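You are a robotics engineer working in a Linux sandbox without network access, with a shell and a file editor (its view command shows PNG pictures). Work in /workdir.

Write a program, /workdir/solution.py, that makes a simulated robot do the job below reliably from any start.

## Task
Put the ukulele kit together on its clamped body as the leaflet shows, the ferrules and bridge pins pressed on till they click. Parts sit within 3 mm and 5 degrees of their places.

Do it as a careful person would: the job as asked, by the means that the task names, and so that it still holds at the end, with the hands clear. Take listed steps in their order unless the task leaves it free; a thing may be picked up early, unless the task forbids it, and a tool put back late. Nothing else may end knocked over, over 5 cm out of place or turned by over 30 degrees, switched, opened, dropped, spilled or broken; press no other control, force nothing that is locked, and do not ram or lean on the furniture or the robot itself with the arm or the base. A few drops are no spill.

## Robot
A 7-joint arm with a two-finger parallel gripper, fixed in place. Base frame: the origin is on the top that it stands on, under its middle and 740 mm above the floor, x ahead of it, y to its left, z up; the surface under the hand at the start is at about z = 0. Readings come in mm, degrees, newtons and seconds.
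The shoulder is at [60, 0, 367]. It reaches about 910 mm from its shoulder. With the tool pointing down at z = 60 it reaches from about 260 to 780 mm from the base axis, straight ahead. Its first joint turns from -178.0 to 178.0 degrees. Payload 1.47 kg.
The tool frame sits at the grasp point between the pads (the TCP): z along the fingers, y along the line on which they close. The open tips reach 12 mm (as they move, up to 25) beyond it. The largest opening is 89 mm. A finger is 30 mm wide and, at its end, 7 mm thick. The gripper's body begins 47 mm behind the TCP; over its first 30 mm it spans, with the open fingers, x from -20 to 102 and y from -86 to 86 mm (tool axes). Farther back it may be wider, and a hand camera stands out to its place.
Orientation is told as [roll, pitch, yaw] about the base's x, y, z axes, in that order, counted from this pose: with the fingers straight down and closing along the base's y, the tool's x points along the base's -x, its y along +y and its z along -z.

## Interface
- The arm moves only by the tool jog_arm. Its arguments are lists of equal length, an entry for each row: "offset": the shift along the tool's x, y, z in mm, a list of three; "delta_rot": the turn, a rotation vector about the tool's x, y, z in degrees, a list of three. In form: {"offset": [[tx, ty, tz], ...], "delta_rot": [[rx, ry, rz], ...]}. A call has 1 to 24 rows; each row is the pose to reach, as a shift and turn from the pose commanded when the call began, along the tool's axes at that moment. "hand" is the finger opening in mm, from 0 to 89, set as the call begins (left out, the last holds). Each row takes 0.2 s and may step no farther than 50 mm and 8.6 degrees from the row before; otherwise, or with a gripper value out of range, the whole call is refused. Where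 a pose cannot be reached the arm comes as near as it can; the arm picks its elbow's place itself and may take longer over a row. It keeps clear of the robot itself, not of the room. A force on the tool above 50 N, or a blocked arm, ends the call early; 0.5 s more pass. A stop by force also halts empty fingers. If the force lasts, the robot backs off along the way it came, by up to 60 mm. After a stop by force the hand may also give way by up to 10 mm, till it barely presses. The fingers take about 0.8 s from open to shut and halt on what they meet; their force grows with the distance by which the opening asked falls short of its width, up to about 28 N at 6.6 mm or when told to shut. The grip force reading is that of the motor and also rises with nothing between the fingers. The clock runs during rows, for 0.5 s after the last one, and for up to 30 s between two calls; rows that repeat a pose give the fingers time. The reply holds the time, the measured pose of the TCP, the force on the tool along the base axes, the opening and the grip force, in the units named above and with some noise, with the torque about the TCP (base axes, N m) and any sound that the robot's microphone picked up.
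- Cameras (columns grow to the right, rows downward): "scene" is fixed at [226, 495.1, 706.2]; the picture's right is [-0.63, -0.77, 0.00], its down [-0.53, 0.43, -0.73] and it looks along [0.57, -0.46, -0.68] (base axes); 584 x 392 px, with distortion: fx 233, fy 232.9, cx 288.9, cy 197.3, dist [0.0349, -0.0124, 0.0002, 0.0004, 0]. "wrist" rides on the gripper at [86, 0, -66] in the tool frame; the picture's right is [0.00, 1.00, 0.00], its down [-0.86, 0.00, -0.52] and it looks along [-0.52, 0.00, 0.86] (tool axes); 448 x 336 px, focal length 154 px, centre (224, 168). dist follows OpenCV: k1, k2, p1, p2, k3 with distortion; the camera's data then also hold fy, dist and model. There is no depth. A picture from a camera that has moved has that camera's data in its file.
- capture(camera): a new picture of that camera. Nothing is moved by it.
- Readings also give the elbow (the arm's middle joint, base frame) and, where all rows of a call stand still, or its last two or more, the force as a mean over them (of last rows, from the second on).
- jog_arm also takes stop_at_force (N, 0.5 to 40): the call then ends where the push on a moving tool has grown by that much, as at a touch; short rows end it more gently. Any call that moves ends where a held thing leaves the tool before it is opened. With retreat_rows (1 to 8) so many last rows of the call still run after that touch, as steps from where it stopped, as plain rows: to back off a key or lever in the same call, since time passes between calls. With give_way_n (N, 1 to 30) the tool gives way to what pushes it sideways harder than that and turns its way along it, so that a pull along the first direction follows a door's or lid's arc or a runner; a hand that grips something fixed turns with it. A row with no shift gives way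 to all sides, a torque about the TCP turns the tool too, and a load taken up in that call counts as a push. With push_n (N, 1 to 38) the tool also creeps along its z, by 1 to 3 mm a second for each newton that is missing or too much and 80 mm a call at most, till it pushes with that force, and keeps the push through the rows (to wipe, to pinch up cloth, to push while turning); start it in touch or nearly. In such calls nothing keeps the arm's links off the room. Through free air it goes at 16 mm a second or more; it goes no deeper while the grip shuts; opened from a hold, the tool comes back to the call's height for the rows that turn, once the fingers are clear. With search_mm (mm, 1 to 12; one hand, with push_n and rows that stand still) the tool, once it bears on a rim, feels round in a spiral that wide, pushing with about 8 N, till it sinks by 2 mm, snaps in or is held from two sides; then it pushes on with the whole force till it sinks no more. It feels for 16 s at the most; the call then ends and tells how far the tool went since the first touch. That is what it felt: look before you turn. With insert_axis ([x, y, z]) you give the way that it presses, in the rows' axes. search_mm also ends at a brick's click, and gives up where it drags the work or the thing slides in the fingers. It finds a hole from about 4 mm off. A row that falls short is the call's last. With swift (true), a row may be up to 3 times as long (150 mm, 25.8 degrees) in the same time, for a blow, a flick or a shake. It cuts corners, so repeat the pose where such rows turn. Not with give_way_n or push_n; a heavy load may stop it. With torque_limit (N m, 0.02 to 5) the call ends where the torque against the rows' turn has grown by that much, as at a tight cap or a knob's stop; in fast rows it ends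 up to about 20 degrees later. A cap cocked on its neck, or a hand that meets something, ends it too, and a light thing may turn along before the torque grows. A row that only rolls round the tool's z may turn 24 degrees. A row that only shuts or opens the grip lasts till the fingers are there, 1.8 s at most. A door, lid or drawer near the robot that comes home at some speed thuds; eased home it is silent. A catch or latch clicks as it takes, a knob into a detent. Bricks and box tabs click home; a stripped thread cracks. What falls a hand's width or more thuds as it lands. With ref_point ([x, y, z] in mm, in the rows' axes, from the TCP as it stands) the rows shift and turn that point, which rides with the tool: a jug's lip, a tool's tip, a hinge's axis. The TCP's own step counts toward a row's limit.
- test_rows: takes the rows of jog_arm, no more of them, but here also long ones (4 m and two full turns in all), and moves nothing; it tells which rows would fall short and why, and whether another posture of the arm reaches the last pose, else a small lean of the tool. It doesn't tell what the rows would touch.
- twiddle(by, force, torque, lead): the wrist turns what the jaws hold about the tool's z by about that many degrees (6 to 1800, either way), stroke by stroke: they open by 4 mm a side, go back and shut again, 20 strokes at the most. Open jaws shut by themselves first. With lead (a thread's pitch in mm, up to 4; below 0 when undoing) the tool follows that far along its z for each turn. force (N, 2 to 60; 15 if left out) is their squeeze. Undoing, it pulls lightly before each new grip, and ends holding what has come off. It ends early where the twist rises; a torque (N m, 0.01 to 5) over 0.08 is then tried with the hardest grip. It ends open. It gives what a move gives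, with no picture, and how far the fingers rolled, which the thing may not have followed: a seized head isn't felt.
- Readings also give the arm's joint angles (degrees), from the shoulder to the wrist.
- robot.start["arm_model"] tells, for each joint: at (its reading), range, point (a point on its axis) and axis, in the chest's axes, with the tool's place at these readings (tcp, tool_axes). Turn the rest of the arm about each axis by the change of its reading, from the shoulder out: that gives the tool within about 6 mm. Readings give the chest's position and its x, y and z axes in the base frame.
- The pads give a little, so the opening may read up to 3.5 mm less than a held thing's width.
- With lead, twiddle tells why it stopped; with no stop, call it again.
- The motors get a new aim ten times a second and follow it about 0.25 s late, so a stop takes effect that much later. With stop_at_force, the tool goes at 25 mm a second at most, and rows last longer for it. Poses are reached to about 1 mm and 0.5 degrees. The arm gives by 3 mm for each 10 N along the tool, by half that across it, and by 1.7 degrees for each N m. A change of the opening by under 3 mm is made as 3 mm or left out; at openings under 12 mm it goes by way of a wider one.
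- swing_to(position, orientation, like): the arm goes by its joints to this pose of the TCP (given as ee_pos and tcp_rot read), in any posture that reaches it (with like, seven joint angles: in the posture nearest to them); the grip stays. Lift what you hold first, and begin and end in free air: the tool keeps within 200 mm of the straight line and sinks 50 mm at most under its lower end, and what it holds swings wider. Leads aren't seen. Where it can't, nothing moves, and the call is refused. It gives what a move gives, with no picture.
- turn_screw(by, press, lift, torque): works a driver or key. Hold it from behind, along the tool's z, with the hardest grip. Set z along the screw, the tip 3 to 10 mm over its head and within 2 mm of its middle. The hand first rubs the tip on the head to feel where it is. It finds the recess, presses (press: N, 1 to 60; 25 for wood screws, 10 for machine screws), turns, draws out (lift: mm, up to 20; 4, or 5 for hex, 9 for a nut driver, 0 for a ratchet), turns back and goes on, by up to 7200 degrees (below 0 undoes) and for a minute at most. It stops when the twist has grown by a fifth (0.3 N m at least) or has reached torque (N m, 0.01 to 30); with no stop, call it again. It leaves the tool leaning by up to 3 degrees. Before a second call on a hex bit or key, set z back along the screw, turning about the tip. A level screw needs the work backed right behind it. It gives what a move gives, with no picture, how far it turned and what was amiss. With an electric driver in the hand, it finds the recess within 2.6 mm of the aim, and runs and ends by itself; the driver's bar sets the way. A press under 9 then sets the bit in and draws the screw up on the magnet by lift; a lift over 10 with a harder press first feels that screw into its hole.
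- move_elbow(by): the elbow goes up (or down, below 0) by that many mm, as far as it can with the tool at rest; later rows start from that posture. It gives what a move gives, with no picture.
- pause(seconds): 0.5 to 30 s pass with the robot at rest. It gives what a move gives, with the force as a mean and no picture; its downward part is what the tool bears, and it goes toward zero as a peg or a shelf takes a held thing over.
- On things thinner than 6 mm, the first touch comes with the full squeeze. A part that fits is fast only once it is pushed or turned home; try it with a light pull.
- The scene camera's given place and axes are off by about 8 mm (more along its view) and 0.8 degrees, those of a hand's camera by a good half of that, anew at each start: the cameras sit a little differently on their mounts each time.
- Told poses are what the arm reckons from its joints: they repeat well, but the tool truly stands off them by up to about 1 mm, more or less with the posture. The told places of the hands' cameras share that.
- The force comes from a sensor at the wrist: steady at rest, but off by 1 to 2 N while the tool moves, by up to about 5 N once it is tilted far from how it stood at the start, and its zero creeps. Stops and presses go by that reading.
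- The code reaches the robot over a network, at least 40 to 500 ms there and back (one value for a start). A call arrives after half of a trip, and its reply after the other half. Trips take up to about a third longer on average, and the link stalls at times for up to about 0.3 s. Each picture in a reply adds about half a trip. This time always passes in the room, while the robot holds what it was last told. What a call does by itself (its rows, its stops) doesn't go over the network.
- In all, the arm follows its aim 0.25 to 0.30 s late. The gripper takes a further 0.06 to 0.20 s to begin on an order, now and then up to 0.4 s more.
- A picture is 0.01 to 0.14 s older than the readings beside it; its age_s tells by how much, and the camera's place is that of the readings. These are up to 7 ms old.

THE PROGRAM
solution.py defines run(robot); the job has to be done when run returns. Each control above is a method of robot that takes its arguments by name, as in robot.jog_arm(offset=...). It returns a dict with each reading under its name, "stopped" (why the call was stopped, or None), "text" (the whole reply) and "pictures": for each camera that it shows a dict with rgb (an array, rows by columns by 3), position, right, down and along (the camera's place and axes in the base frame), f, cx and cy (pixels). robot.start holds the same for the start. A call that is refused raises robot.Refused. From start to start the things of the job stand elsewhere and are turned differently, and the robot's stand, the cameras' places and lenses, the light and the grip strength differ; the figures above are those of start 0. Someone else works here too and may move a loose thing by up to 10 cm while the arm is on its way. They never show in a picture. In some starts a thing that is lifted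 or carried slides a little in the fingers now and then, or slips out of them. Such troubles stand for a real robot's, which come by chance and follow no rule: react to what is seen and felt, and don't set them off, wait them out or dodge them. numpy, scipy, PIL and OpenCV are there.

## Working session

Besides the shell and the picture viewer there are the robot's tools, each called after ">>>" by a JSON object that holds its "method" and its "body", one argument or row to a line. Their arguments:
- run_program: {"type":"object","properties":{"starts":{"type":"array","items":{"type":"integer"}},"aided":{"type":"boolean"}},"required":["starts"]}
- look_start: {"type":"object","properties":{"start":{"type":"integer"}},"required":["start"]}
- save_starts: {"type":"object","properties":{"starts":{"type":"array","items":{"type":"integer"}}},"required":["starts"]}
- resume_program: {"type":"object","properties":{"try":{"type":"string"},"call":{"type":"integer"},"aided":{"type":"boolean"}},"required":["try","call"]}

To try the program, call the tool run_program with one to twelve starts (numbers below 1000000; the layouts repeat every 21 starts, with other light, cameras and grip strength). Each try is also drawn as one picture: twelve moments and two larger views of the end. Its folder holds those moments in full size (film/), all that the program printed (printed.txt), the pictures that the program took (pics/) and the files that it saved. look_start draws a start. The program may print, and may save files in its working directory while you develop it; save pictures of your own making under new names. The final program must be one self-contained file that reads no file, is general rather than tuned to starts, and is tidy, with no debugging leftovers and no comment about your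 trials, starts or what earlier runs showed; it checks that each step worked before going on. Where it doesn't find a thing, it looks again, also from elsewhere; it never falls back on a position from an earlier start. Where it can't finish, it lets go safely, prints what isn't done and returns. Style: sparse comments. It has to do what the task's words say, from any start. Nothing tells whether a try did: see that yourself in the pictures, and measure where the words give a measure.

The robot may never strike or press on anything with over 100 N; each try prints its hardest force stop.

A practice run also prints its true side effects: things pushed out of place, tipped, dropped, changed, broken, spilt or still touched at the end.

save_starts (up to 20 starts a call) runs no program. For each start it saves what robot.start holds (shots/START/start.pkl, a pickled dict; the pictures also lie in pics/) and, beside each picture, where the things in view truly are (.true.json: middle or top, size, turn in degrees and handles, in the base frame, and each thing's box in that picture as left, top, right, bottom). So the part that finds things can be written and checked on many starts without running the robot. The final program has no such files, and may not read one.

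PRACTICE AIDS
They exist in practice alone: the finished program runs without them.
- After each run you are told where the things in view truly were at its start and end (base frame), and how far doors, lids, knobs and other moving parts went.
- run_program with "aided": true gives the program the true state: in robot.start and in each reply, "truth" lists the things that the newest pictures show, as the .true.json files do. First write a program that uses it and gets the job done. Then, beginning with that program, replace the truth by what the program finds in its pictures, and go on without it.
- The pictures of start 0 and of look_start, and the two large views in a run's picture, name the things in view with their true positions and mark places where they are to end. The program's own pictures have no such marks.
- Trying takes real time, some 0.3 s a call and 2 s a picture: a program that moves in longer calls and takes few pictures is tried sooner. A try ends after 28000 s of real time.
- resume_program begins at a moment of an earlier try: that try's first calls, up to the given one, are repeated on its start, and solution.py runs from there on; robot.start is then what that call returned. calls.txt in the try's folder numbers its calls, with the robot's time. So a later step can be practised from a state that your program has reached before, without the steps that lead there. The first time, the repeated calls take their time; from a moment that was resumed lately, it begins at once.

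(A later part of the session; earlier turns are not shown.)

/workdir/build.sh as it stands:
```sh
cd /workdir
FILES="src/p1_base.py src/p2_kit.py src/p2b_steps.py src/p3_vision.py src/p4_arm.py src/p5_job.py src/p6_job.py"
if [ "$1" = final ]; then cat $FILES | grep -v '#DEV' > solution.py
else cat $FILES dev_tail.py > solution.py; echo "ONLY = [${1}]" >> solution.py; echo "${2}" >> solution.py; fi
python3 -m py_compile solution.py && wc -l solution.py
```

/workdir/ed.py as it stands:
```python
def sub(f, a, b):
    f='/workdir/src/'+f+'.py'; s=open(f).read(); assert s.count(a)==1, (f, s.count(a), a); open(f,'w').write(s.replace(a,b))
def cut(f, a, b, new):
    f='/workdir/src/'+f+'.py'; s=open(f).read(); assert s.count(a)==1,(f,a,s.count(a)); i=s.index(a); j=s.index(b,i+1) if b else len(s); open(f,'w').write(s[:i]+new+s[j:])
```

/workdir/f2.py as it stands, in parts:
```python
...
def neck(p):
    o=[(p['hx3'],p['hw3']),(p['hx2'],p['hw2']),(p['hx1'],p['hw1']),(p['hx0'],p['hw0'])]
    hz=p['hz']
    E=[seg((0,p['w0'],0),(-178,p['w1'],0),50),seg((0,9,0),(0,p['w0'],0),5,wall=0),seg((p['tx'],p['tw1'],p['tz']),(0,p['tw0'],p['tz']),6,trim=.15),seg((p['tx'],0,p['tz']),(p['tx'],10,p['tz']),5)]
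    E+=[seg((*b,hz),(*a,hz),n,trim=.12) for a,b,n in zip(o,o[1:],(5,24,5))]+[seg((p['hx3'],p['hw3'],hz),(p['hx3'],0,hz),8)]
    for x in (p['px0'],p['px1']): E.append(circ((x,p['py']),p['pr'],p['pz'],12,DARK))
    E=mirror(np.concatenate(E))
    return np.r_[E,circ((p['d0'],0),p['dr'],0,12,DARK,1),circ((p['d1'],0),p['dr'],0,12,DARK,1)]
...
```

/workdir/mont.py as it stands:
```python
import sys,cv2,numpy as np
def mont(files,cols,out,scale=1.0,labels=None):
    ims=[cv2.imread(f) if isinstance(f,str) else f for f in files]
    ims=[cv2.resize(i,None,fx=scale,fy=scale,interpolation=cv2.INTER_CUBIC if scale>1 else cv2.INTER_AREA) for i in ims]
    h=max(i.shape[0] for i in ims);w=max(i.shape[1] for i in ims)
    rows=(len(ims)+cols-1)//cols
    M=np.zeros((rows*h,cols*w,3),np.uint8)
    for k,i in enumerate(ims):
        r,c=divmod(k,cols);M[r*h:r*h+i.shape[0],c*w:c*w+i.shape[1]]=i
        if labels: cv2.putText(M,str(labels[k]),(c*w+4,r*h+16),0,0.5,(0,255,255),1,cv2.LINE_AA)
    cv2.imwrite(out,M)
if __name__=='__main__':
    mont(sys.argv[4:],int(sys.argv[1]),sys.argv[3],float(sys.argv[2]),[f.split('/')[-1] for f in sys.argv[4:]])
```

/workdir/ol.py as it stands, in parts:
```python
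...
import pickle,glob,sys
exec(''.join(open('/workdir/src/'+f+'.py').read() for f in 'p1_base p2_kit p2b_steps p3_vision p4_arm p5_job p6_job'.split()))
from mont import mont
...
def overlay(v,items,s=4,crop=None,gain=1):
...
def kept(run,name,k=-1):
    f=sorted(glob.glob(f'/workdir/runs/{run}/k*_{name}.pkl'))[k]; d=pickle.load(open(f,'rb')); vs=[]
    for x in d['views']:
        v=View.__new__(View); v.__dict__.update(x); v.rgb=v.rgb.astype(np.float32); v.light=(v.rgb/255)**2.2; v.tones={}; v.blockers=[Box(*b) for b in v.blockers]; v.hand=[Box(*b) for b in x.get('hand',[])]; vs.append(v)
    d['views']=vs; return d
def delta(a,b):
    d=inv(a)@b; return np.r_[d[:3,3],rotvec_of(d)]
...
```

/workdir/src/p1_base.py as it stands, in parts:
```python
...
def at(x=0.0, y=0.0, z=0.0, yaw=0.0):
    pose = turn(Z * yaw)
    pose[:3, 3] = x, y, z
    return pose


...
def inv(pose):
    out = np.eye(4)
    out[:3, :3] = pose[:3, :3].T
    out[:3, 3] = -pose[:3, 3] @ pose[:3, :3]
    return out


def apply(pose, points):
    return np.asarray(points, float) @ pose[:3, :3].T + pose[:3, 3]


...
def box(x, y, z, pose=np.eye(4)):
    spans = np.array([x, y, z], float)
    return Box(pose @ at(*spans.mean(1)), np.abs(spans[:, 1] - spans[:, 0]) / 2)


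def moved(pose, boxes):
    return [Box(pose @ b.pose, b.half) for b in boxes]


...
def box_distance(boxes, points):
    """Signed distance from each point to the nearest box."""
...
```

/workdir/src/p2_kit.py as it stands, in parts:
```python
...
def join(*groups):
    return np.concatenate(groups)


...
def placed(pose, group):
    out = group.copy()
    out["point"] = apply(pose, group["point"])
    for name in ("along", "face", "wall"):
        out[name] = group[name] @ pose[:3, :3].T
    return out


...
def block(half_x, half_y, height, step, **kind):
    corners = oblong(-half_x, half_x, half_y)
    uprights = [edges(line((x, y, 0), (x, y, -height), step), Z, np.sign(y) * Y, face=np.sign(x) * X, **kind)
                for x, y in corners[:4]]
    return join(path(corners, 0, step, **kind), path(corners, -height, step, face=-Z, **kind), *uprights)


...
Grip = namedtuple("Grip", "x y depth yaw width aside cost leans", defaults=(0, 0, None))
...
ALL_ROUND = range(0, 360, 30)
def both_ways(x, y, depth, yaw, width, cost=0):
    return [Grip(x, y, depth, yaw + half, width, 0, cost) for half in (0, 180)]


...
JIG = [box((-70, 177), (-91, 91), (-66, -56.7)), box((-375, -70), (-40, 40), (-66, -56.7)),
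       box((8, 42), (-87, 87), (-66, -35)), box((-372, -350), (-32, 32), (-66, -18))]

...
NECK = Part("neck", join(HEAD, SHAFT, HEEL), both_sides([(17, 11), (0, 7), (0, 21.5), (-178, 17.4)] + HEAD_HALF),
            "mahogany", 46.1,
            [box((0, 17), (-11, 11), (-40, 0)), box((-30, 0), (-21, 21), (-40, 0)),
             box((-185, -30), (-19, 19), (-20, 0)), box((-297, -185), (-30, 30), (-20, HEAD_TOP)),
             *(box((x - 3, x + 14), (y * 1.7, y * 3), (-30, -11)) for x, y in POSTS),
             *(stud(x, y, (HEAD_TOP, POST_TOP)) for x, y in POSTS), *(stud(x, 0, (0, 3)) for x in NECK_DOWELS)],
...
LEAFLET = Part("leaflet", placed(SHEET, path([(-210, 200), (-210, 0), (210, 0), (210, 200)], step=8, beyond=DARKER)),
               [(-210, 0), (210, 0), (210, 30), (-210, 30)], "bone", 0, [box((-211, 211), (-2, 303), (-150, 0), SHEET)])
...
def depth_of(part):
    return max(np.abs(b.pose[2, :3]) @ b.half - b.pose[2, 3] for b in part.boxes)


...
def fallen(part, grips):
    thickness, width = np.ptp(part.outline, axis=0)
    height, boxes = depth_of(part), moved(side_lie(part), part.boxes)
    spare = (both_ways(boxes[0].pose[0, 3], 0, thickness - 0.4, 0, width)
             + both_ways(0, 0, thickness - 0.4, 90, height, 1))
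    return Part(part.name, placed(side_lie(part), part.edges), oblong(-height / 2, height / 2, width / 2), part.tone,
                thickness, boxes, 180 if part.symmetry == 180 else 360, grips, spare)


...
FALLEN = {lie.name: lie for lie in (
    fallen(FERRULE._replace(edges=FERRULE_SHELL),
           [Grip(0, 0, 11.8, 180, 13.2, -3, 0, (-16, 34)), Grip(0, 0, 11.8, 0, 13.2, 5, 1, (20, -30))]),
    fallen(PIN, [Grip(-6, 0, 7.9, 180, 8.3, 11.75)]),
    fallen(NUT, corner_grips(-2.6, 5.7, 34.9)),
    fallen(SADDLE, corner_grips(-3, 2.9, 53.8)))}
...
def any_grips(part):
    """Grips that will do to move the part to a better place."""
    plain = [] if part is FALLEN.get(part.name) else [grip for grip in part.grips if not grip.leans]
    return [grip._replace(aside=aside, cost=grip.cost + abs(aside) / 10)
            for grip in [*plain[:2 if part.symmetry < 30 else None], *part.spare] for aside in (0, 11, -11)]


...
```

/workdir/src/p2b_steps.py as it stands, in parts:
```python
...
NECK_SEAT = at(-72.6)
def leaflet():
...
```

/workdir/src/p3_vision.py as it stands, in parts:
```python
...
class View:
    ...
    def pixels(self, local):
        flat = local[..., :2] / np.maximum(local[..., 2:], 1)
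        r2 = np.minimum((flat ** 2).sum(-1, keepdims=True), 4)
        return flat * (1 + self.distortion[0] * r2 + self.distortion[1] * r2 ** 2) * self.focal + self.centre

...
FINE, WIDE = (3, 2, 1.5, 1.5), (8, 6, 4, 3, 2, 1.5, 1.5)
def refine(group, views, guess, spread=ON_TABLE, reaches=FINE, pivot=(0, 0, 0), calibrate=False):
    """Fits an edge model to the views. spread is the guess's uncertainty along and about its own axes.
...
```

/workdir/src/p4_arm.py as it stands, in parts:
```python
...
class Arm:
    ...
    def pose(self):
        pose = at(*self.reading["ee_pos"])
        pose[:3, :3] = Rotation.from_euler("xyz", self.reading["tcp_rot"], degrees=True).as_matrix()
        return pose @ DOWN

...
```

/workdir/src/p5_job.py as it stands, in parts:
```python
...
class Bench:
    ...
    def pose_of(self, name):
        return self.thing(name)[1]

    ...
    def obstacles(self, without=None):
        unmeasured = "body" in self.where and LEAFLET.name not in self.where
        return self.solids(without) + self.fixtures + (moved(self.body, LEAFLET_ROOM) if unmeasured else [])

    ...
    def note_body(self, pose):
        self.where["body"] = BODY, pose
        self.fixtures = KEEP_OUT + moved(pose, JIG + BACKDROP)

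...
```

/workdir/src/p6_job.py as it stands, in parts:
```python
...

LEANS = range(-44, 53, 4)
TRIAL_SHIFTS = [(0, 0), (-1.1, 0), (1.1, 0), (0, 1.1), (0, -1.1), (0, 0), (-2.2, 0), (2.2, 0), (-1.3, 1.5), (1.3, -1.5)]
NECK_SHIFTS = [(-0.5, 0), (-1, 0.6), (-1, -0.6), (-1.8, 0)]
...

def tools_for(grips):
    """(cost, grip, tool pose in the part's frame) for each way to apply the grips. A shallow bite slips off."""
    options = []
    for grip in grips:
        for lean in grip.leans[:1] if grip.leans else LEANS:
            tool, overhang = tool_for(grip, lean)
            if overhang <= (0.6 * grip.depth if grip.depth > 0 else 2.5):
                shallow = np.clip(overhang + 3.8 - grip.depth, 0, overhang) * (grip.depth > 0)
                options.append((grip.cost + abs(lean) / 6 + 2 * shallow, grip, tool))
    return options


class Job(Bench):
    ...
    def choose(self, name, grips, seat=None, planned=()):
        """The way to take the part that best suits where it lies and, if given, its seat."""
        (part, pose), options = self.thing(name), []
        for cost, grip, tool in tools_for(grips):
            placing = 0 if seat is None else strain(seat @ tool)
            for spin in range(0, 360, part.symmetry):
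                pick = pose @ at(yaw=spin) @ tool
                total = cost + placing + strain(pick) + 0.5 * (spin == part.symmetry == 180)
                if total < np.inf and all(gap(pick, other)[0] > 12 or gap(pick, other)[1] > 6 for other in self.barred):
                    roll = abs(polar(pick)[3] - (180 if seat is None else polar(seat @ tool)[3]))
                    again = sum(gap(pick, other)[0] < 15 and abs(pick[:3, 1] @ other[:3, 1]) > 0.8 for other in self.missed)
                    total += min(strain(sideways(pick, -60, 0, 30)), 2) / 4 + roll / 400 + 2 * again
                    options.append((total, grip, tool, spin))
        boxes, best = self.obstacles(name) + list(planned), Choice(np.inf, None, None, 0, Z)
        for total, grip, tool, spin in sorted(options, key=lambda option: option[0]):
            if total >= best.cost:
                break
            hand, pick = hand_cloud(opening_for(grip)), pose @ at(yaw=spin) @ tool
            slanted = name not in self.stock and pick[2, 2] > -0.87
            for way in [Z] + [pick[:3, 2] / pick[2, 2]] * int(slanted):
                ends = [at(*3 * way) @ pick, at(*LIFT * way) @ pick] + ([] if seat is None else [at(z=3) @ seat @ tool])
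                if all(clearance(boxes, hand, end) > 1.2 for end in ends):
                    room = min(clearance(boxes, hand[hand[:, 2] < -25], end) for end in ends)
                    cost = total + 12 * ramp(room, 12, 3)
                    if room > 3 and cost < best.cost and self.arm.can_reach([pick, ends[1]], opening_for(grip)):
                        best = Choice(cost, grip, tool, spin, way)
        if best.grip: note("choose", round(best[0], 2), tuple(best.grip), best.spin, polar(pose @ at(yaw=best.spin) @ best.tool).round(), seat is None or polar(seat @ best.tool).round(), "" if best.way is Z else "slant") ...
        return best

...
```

View /workdir/v/a.png

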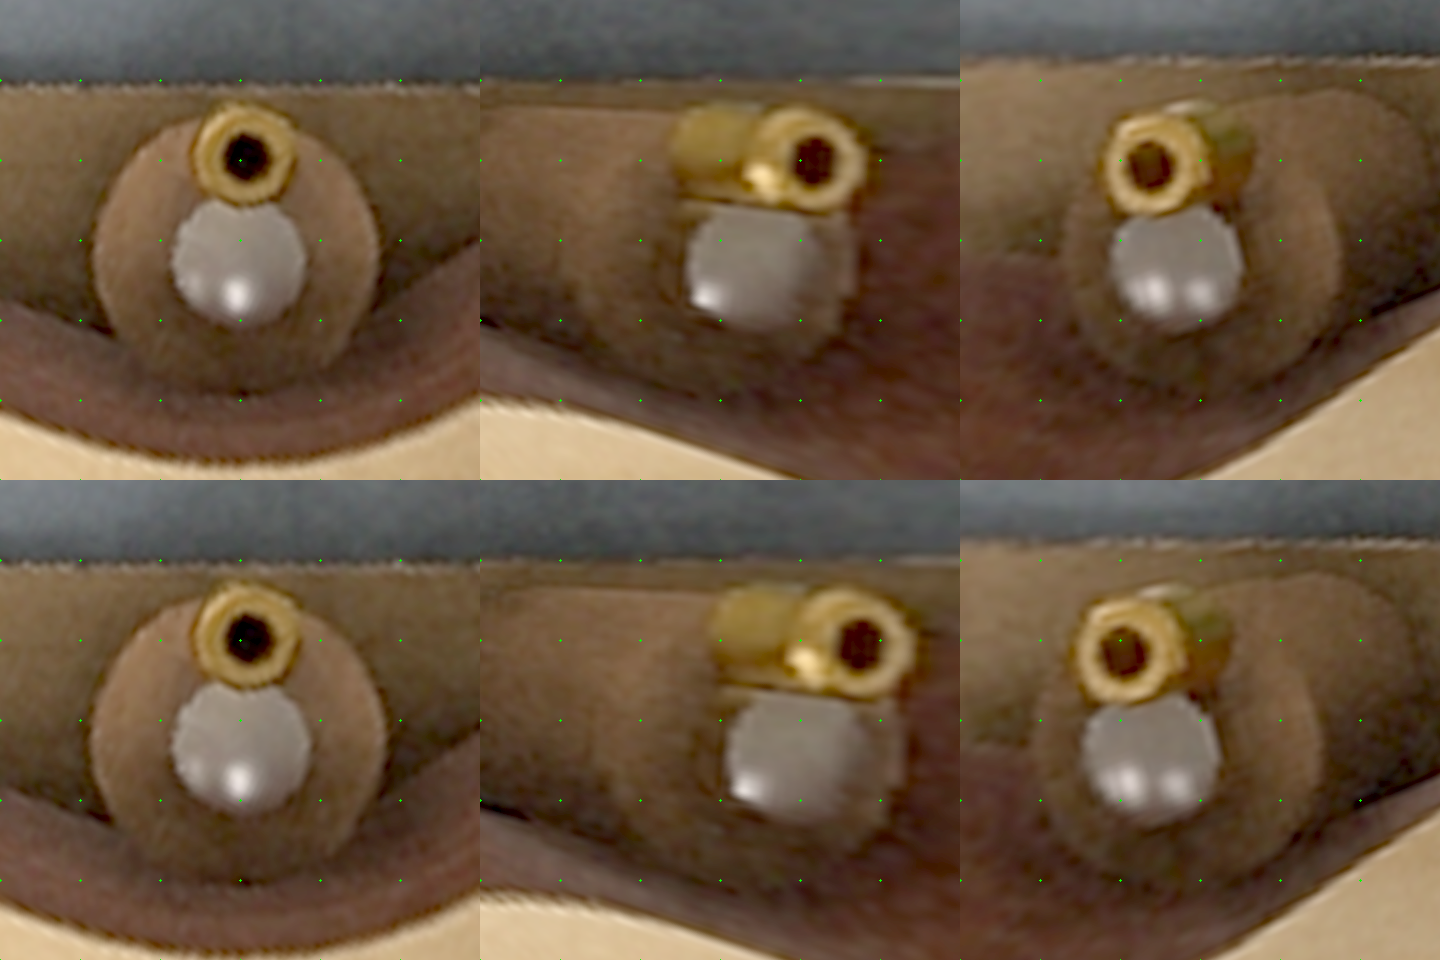

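```bash
cd /workdir && cat > e1.py <<'E'
from ed import *
sub('p2b_steps' if 'JIG = ' in open('src/p2b_steps.py').read() else 'p2_kit', 'box((8, 42), (-87, 87), (-66, -35))', 'box((4, 39), (-88, 88), (-66, -25.4))')
E
python3 e1.py; cat > t14.py <<'E'
from ol import *
import sys,time
class FakeArm:
    def can_reach(self,p,o): return True
def job(bodypose,done):
    j=Job.__new__(Job); j.where={}; j.stock={}; j.missed=[]; j.barred=[]; j.arm=FakeArm(); j.load=[]
    j.note_body(bodypose); j.where['leaflet']=LEAFLET,bodypose@at(-130,205,-65.7)
    for s in leaflet()[:done]: j.where[s.name]=s.part,j.pose_of(s.base)@s.seat
    return j
note=lambda *a:None
if __name__=='__main__':
  body=at(303,-93,65.7,-135); j=job(body,2); rng=np.random.default_rng(0)
  lie=FALLEN['ferrule']
  for y in range(70,-1,-7):
    row=''
    for x in range(-380,-60,16):
        boxes=j.obstacles('x'); p=apply(body,(x,y,0)); floor=9 if box_distance(moved(body,JIG[:2]),np.array([[*p[:2],5]]))[0]<0 else 0
        if box_distance(boxes,np.array([[*p[:2],floor+7]]))[0]<6: row+='#'; continue
        j.where['x']=lie,at(*p[:2],floor+depth_of(lie),rng.uniform(0,360))
        c=j.choose('x',any_grips(lie)); row+='.' if c.cost<1e3 else 'X'
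    print(f'{y:3d}',row,flush=True)
E
time python3 t14.py
```

```text
choose 1.8 (0, 0, np.float64(12.2), 90, np.float64(9.0), 0, 1.0, None) 0 [ 13. 574.  27. 127.  -0.  -4.] True 
choose 2.11 (0, 0, np.float64(12.2), 270, np.float64(9.0), 11, 2.1, None) 0 [ 12. 573.  26. 175.  -0.  -0.] True 
choose 3.11 (np.float64(0.0), 0, np.float64(12.2), 0, np.float64(12.6), 11, 1.1, None) 0 [ 11. 564.  28. 184.   0. -12.] True 
choose 3.78 (np.float64(0.0), 0, np.float64(12.2), 0, np.float64(12.6), 11, 1.1, None) 0 [ 10. 553.  29. 176.  -0. -16.] True 
choose 2.62 (np.float64(0.0), 0, np.float64(12.2), 0, np.float64(12.6), 11, 1.1, None) 0 [  7. 526.  27. 105.   0.  -8.] True 
choose 1.86 (np.float64(0.0), 0, np.float64(12.2), 0, np.float64(12.6), 11, 1.1, None) 0 [  7. 519.  27. 142.   0.  -4.] True 
choose 2.24 (0, 0, np.float64(12.2), 90, np.float64(9.0), 11, 2.1, None) 0 [  6. 503.  26. 123.   0.  -0.] True 
choose 1.96 (np.float64(0.0), 0, np.float64(12.2), 180, np.float64(12.6), -11, 1.1, None) 0 [  4. 482.  27. 259.  -0.   4.] True 
choose 1.2 (0, 0, np.float64(12.2), 90, np.float64(9.0), 0, 1.0, None) 0 [  4. 472.  26. 101.  -0.  -0.] True 
choose 3.16 (np.float64(0.0), 0, np.float64(12.2), 0, np.float64(12.6), 11, 1.1, None) 0 [  2. 474.  28. 154.  -0. -12.] True 
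choose 0.17 (np.float64(0.0), 0, np.float64(12.2), 0, np.float64(12.6), 0, 0.0, None) 0 [  2. 448.  26. 112.  -0.  -0.] True 
choose 1.18 (np.float64(0.0), 0, np.float64(12.2), 0, np.float64(12.6), 11, 1.1, None) 0 [  0. 448.  26. 181.   0.  -0.] True 
choose 0.13 (np.float64(0.0), 0, np.float64(12.2), 0, np.float64(12.6), 0, 0.0, None) 0 [ -1. 426.  26. 130.  -0.  -0.] True 
choose 1.85 (0, 0, np.float64(12.2), 270, np.float64(9.0), 0, 1.0, None) 0 [ -3. 414.  27. 105.  -0.  -4.] True 
choose 1.67 (0, 0, np.float64(12.2), 90, np.float64(9.0), 0, 1.0, None) 0 [ -5. 403.  27. 177.   0.  -4.] True 
choose 1.05 (0, 0, np.float64(12.2), 270, np.float64(9.0), 0, 1.0, None) 0 [ -6. 394.  26. 160.   0.  -0.] True 
choose 0.1 (np.float64(0.0), 0, np.float64(12.2), 0, np.float64(12.6), 0, 0.0, None) 0 [ -8. 384.  26. 139.  -0.  -0.] True 
choose 3.16 (np.float64(0.0), 0, np.float64(12.2), 180, np.float64(12.6), 11, 1.1, None) 0 [ -9. 389.  28. 204.  -0. -12.] True 
choose 4.17 (0, 0, np.float64(12.2), 270, np.float64(9.0), 11, 2.1, None) 0 [-11. 380.  28. 209.  -0. -12.] True 
 70 ...................X
choose 0.01 (np.float64(0.0), 0, np.float64(12.2), 0, np.float64(12.6), 0, 0.0, None) 0 [ 13. 572.  26. 177.  -0.  -0.] True 
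choose 2.91 (0, 0, np.float64(12.2), 270, np.float64(9.0), 11, 2.1, None) 0 [ 11. 565.  27. 123.  -0.  -4.] True 
choose 2.2 (0, 0, np.float64(12.2), 90, np.float64(9.0), 11, 2.1, None) 0 [ 11. 553.  26. 141.   0.  -0.] True 
choose 2.88 (0, 0, np.float64(12.2), 90, np.float64(9.0), 11, 2.1, None) 0 [ 10. 540.  27. 133.  -0.  -4.] True 
choose 2.91 (0, 0, np.float64(12.2), 90, np.float64(9.0), 11, 2.1, None) 0 [  8. 525.  27. 123.   0.  -4.] True 
choose 1.89 (np.float64(0.0), 0, np.float64(12.2), 180, np.float64(12.6), 11, 1.1, None) 0 [  7. 513.  27. 131.  -0.  -4.] True 
choose 4.31 (0, 0, np.float64(12.2), 90, np.float64(9.0), -11, 2.1, None) 0 [  6. 490.  28. 263.   0.  12.] True 
choose 4.3 (0, 0, np.float64(12.2), 90, np.float64(9.0), -11, 2.1, None) 0 [  4. 476.  28. 259.   0.  12.] True 
choose 4.83 (0, 0, np.float64(12.2), 90, np.float64(9.0), 11, 2.1, None) 0 [  4. 483.  29. 153.  -0. -16.] True 
choose 3.53 (0, 0, np.float64(12.2), 90, np.float64(9.0), 11, 2.1, None) 0 [  3. 467.  27. 142.  -0.  -8.] True 
choose 2.16 (0, 0, np.float64(12.2), 90, np.float64(9.0), 11, 2.1, None) 0 [  2. 454.  26. 156.  -0.  -0.] True 
choose 0.1 (np.float64(0.0), 0, np.float64(12.2), 180, np.float64(12.6), 0, 0.0, None) 0 [  1. 432.  26. 139.   0.  -0.] True 
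choose 1.1 (0, 0, np.float64(12.2), 270, np.float64(9.0), 0, 1.0, None) 0 [ -1. 421.  26. 139.  -0.  -0.] True 
choose 2.66 (0, 0, np.float64(12.2), 90, np.float64(9.0), 11, 2.1, None) 0 [ -2. 420.  26. 172.   0.  -0.] True 
choose 2.95 (0, 0, np.float64(12.2), 90, np.float64(9.0), 11, 2.1, None) 0 [ -6. 402.  27. 105.  -0.  -4.] True 
choose 1.25 (np.float64(0.0), 0, np.float64(12.2), 180, np.float64(12.6), 11, 1.1, None) 0 [ -7. 394.  26. 119.  -0.  -0.] True 
choose 1.77 (np.float64(0.0), 0, np.float64(12.2), 180, np.float64(12.6), 11, 1.1, None) 0 [ -7. 391.  27. 182.   0.  -4.] True 
choose 1.84 (np.float64(0.0), 0, np.float64(12.2), 0, np.float64(12.6), 11, 1.1, None) 0 [-11. 380.  27. 151.  -0.  -4.] True 
choose 1.13 (np.float64(0.0), 0, np.float64(12.2), 0, np.float64(12.6), 11, 1.1, None) 0 [-12. 371.  26. 168.  -0.  -0.] True 
 63 ...................X
choose 1.13 (np.float64(0.0), 0, np.float64(12.2), 180, np.float64(12.6), 11, 1.1, None) 0 [ 14. 579.  26. 192.  -0.  -0.] True 
choose 4.8 (0, 0, np.float64(12.2), 270, np.float64(9.0), 11, 2.1, None) 0 [ 13. 571.  29. 192.   0. -16.] True 
choose 3.22 (np.float64(0.0), 0, np.float64(12.2), 180, np.float64(12.6), 11, 1.1, None) 0 [  9. 525.  28. 132.  -0. -12.] True 
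choose 2.77 (np.float64(0.0), 0, np.float64(12.2), 0, np.float64(12.6), 11, 1.1, None) 0 [  8. 511.  27. 133.  -0.  -8.] True 
choose 10.93 (np.float64(0.0), 0, np.float64(12.2), 0, np.float64(12.6), 0, 0.0, None) 0 [  6. 485.  28. 255.   0.  52.] True slant
choose 3.56 (0, 0, np.float64(12.2), 90, np.float64(9.0), 11, 2.1, None) 0 [  6. 484.  27. 129.  -0.  -8.] True 
choose 2.93 (0, 0, np.float64(12.2), 270, np.float64(9.0), 11, 2.1, None) 0 [  4. 468.  27. 116.  -0.  -4.] True 
choose 1.26 (np.float64(0.0), 0, np.float64(12.2), 0, np.float64(12.6), 11, 1.1, None) 0 [  3. 456.  26. 117.  -0.  -0.] True 
choose 1.96 (np.float64(0.0), 0, np.float64(12.2), 0, np.float64(12.6), 11, 1.1, None) 0 [  1. 441.  27. 102.  -0.  -4.] True 
choose 4.78 (0, 0, np.float64(12.2), 270, np.float64(9.0), 11, 2.1, None) 0 [  1. 444.  29. 175.  -0. -16.] True 
choose 0.78 (np.float64(0.0), 0, np.float64(12.2), 0, np.float64(12.6), 0, 0.0, None) 0 [ -0. 417.  27. 136.   0.   4.] True 
choose 2.35 (0, 0, np.float64(12.2), 270, np.float64(9.0), 11, 2.1, None) 0 [ -3. 409.  26. 114.  -0.  -0.] True 
choose 1.24 (np.float64(0.0), 0, np.float64(12.2), 180, np.float64(12.6), 11, 1.1, None) 0 [ -5. 400.  26. 126.   0.  -0.] True 
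choose 2.18 (0, 0, np.float64(12.2), 270, np.float64(9.0), 11, 2.1, None) 0 [ -6. 393.  26. 150.  -0.  -0.] True 
choose 1.79 (np.float64(0.0), 0, np.float64(12.2), 180, np.float64(12.6), 11, 1.1, None) 0 [ -7. 386.  27. 169.  -0.  -4.] True 
choose 15.28 (0, 0, np.float64(12.2), 270, np.float64(9.0), 0, 1.0, None) 0 [ -8. 376.  28.  25.   0.  52.] True slant
choose 3.44 (0, 0, np.float64(12.2), 270, np.float64(9.0), 11, 2.1, None) 0 [-11. 369.  27. 184.   0.  -8.] True 
 56 ..XX...............X
choose 2.55 (np.float64(0.0), 0, np.float64(12.2), 180, np.float64(12.6), 11, 1.1, None) 0 [ 13. 574.  27. 132.  -0.  -8.] True 
choose 4.18 (0, 0, np.float64(12.2), 270, np.float64(9.0), 11, 2.1, None) 0 [ 13. 564.  28. 149.  -0. -12.] True 
choose 3.23 (np.float64(0.0), 0, np.float64(12.2), 180, np.float64(12.6), 11, 1.1, None) 0 [  5. 468.  28. 127.  -0. -12.] True 
choose 3.57 (0, 0, np.float64(12.2), 270, np.float64(9.0), 11, 2.1, None) 0 [  4. 454.  27. 124.   0.  -8.] True 
choose 2.22 (0, 0, np.float64(12.2), 90, np.float64(9.0), 11, 2.1, None) 0 [  3. 442.  26. 134.   0.  -0.] True 
choose 3.84 (np.float64(0.0), 0, np.float64(12.2), 0, np.float64(12.6), 11, 1.1, None) 0 [  1. 438.  29. 153.  -0. -16.] True 
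choose 3.82 (np.float64(0.0), 0, np.float64(12.2), 180, np.float64(12.6), 11, 1.1, None) 0 [ -0. 427.  29. 159.  -0. -16.] True 
choose 3.8 (np.float64(0.0), 0, np.float64(12.2), 0, np.float64(12.6), 11, 1.1, None) 0 [ -2. 416.  29. 165.  -0. -16.] True 
choose 3.82 (np.float64(0.0), 0, np.float64(12.2), 180, np.float64(12.6), 11, 1.1, None) 0 [ -5. 394.  29. 158.   0. -16.] True 
choose 2.86 (0, 0, np.float64(12.2), 90, np.float64(9.0), 11, 2.1, None) 0 [ -7. 377.  27. 141.  -0.  -4.] True 
choose 3.79 (np.float64(0.0), 0, np.float64(12.2), 0, np.float64(12.6), 11, 1.1, None) 0 [-11. 366.  29. 172.  -0. -16.] True 
 49 ..XXXXXX......X..X.X
 42 ####################
choose 14.3 (np.float64(0.0), 0, np.float64(12.2), 0, np.float64(12.6), 0, 0.0, None) 0 [  4. 434.  38. 151.  -0. -44.] True slant
choose 2.69 (0, 0, np.float64(12.2), 270, np.float64(9.0), 11, 2.1, None) 0 [  2. 420.  35. 129.   0.  -0.] True 
choose 10.12 (0, 0, np.float64(12.2), 90, np.float64(9.0), 0, 1.0, None) 0 [  2. 411.  38. 171.  -0. -44.] True slant
choose 3.16 (np.float64(0.0), 0, np.float64(12.2), 0, np.float64(12.6), 11, 1.1, None) 0 [ -0. 404.  37. 154.   0. -12.] True 
choose 7.36 (np.float64(0.0), 0, np.float64(12.2), 0, np.float64(12.6), 0, 0.0, None) 0 [ -1. 388.  38. 170.  -0. -44.] True slant
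choose 3.84 (np.float64(0.0), 0, np.float64(12.2), 0, np.float64(12.6), 11, 1.1, None) 0 [ -7. 368.  37. 137.   0. -12.] True 
choose 15.61 (np.float64(0.0), 0, np.float64(12.2), 180, np.float64(12.6), 0, 0.0, None) 0 [ -7. 360.  37.   0.   0.  52.] True slant
choose 6.19 (np.float64(0.0), 0, np.float64(12.2), 0, np.float64(12.6), 11, 1.1, None) 0 [ -9. 354.  38. 174.  -0. -16.] True 
 35 ###XXXXXXX.....X...X
choose 18.25 (np.float64(0.0), 0, np.float64(12.2), 0, np.float64(12.6), 0, 0.0, None) 0 [  2. 409.  37. 337.  -0.  52.] True slant
choose 5.5 (np.float64(0.0), 0, np.float64(12.2), 0, np.float64(12.6), 11, 1.1, None) 0 [  0. 400.  38. 155.  -0. -16.] True 
choose 4.87 (0, 0, np.float64(12.2), 90, np.float64(9.0), 11, 2.1, None) 0 [ -6. 364.  38. 137.   0. -16.] True 
 28 ###XXXXXXXXX..XX.XX#
choose 12.7 (np.float64(0.0), 0, np.float64(12.2), 180, np.float64(12.6), 0, 0.0, None) 0 [ -5. 356.  37. 324.  -0.  48.] True slant
 21 ###XXXXXXXXXXXXX.XX#
 14 ###XXXXXXXXXXXXXXXX#
  7 ###XXXXXXXXXXXXXXXX#
  0 ###XXXXXXXXXXXXXXXX#
real	1m15.333s
user	1m15.364s
sys	0m0.044s
```

```bash
cd /workdir && cat > t15.py <<'E'
import glob,re,numpy as np
num=r'-?\d+\.?\d*'
for f in sorted(glob.glob('runs/0[123]*_start*/log.txt')):
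    t=open(f).read()
    if 'DEV drop' in t: continue
    m=re.search(r'calibrated .*?\] \[(.*?)\] (\S+)',t)
    if not m: continue
    b=np.array(re.findall(num,m.group(1)),float); yaw=np.radians(float(m.group(2)))
    R=np.array([[np.cos(yaw),-np.sin(yaw)],[np.sin(yaw),np.cos(yaw)]])
    for sec in t.split('=====')[1:]:
        if 'slipped' in sec:
            name=sec.split('\n')[0]
            rest=sec[sec.index('slipped'):]
            s=re.search(r'sightings \[(.*?)\]',rest); k=re.search(r'source .*\] \[(.*?)\]',rest)
            J=lambda q:((np.array(re.findall(num,q.group(1)),float)[:2]-b[:2])@R).round() if q else None
            if 'ferr' in name or 'pin' in name or 'nut' in name or 'sadd' in name: print(f.split('/')[1],name.rsplit(' ',1)[0],J(s),J(k),rest.count('TROUBLE'))
E
python3 t15.py
```

```text
014_start4  ferrule 1 None None 0
014_start4  ferrule 2 None None 0
014_start6  ferrule 1 None None 0
018_start4  bridge pin 3 [235. -23.] [255.  -5.] 5
023_start30  bridge pin 1 [114.  21.] [ 98. -23.] 0
023_start30  bridge pin 3 [-338.  -68.] None 1
023_start34  ferrule 3 [12. 39.] [90. 29.] 2
023_start35  ferrule 4 [275.  13.] [311.  -9.] 0
023_start37  ferrule 1 [-96. 105.] [-32. 123.] 0
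023_start37  ferrule 3 [-306.   28.] [-251.   71.] 1
023_start39  ferrule 1 [-182.   88.] [-129.  113.] 0
026_start42  ferrule 1 [-193.   88.] [-65. 106.] 2
026_start43  ferrule 1 [-246.  114.] [-244.  118.] 0
026_start43  ferrule 2 [-74. 129.] [ -3. 148.] 0
026_start43  bridge pin 4 [293. -32.] [294. -31.] 0
026_start45  nut [195.  73.] [272.  81.] 0
028_start54  ferrule 1 [-239.   35.] [-179.   49.] 1
028_start54  saddle [290.  81.] [290.  84.] 1
028_start64  ferrule 2 [152.  89.] [228.  70.] 1
029_start68  ferrule 3 [ 59. 121.] [115. 116.] 0
029_start69  ferrule 3 [ 41. 168.] [106. 166.] 0
029_start97  ferrule 1 [-286.  104.] [-249.  131.] 2
029_start97  bridge pin 1 None None 0
032_start75  ferrule 4 [-96.  88.] [-81. 114.] 1
032_start81  bridge pin 4 [132. -35.] [180. -31.] 0
032_start87  ferrule 4 [-116.   66.] None 2
```

```bash
cd /workdir && cat > t2.py <<'E'
from ol import *
body=kept('034_start84','leaflet',0)['body']; neck=body@NECK_SEAT
vs=kept('034_start84','smallferrule',0)['views']+kept('034_start84','smallferrule',1)['views']+kept('034_start84','wideferrule2',0)['views']
ims=[]
for v in vs:
    v.blockers=v.hand
    g=join(*[placed(b.pose@at(z=b.half[2]),block(b.half[0],b.half[1],2*b.half[2],1)) for b in NECK.boxes[4:8]])
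    uv=v.pixels(apply(inv(v.pose)@neck,[[-222,40,-20]]))[0]
    print(apply(inv(neck),v.pose[:3,3]))
    ims.append(overlay(v,[(g,neck)],4,(uv[0]-50,uv[1]-50,100,100),1.4))
cv2.imwrite('v/a.png',np.vstack([np.hstack(ims[:4]),np.hstack(ims[4:8])]))
E
python3 t2.py
```

```text
[-207.63   24.23   86.56]
[-205.57  108.24   66.11]
[-298.83    8.48   42.63]
[-209.75   23.36   86.46]
[-301.09    7.21   43.03]
[-174.03  131.78   42.76]
[-200.54   59.79  153.06]
[-277.27  -61.33   84.9 ]
```

View /workdir/v/a.png

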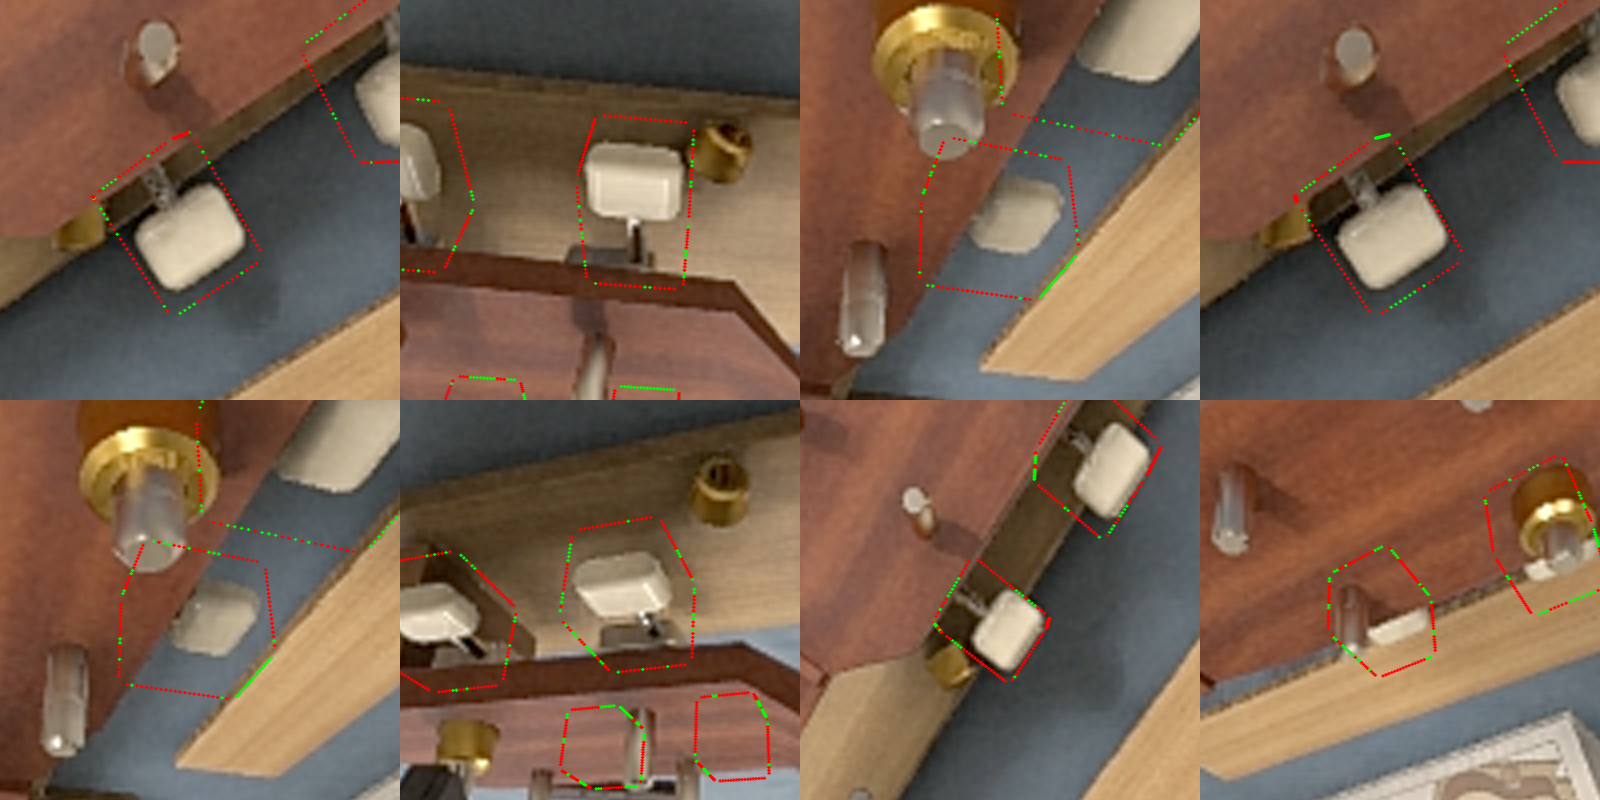

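```bash
cd /workdir && cat > t2.py <<'E'
from ol import *
body=kept('034_start84','leaflet',0)['body']; neck=body@NECK_SEAT
vs=kept('034_start84','smallferrule',0)['views']+kept('034_start84','smallferrule',1)['views']
for v in vs: v.blockers=v.hand+moved(neck,NECK.boxes[:4])
for h in (3,5,7):
  for hy in (5,6):
    g=block(8.3,hy,h,1)
    f=refine(g,vs,neck@at(-216,44,-19),(3,3,5,.01,.01,.01),WIDE); print(h,hy,round(f.share,2),round(f.close,2),f.count,delta(neck,f.pose)[:3])
E
python3 t2.py
```

```text
3 5 0.51 0.3 348 [-216.59   42.99  -16.13]
3 6 0.66 0.32 372 [-217.32   44.09  -20.75]
5 5 0.55 0.22 372 [-216.92   44.37  -19.51]
5 6 0.45 0.12 364 [-216.92   43.67  -19.31]
7 5 0.48 0.22 396 [-216.96   44.21  -17.55]
7 6 0.08 0.04 388 [-217.05   43.6   -17.82]
```

```bash
cd /workdir && cat > e1.py <<'E'
from ed import *
sub('p2b_steps', 'box((x - 3, x + 14), (y * 1.7, y * 3), (-30, -11))', 'box((x - 4, x + 13), (y * 1.7, y * 2.97), (-25.5, -18))')
sub('p2b_steps', '''             + both_ways(0, 0, thickness - 0.4, 90, height, 1))
''', '''             + both_ways(0, 0, thickness - 0.4, 90, height, 1))
    if abs(width - height) < 4:
        spare += [Grip(0, 0, thickness - 0.4, yaw, (width + height) / 2, 0, 4) for yaw in ALL_ROUND if yaw % 90]
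''')
sub('p6_job', '''LEANS = range(-44, 53, 4)
''', '''LEANS, LOW_LEANS = range(-44, 53, 4), range(-44, 65, 4)
''')
sub('p6_job', 'def tools_for(grips):', 'def tools_for(grips, leans=LEANS):')
sub('p6_job', 'if grip.leans else LEANS:', 'if grip.leans else leans:')
sub('p6_job', '''        for cost, grip, tool in tools_for(grips):
            placing''', '''        for cost, grip, tool in tools_for(grips, LOW_LEANS if seat is None else LEANS):
            placing''')
E
python3 e1.py; sed -i 's/^note=lambda.*/import ol; ol.note=lambda *a:None/; s/range(70,-1,-7)/(63,56,50,47,34,28,21)/; s/<6: row/<5.5: row/' t14.py; time python3 t14.py
```

```text
 63 ...................X
 56 ...................X
 50 .XXXXXXX.........X.X
 47 ..XXXXXX......X..X.X
 34 ###XXXXXXX.....X...X
 28 ###XXXXXXXXX..XX.XX#
 21 ###XXXXXXXXXXXXX.XX#Traceback (most recent call last):
  File "/workdir/e1.py", line 2, in <module>
    sub('p2b_steps', 'box((x - 3, x + 14), (y * 1.7, y * 3), (-30, -11))', 'box((x - 4, x + 13), (y * 1.7, y * 2.97), (-25.5, -18))')
    ~~~^^^^^^^^^^^^^^^^^^^^^^^^^^^^^^^^^^^^^^^^^^^^^^^^^^^^^^^^^^^^^^^^^^^^^^^^^^^^^^^^^^^^^^^^^^^^^^^^^^^^^^^^^^^^^^^^^^^^^^^^^^^^^^
  File "/workdir/ed.py", line 2, in sub
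    f='/workdir/src/'+f+'.py'; s=open(f).read(); assert s.count(a)==1, (f, s.count(a), a); open(f,'w').write(s.replace(a,b))
                                                        ^^^^^^^^^^^^^
AssertionError: ('/workdir/src/p2b_steps.py', 0, 'box((x - 3, x + 14), (y * 1.7, y * 3), (-30, -11))')

real	0m51.103s
user	0m51.137s
sys	0m0.039s
```

```bash
cd /workdir && sed -i "s/'p2b_steps'/'p2_kit'/" e1.py && python3 e1.py && time python3 t14.py
```

```text
 63 ....................
 56 ...................X
 50 ....XX.............X
 47 ..X.XXXX...........X
 34 ###XXXXX...........X
 28 ###XXXXXX........XX#
 21 ###XXXXXXXXX..XX.XX#
real	1m54.332s
user	1m54.276s
sys	0m0.051s
```

```bash
cd /workdir && cp -r src src_old5 && sh build.sh '' '' && cat src/dev_tail.py && tail -5 solution.py
```

```text
2189 solution.pycat: src/dev_tail.py: No such file or directory
```

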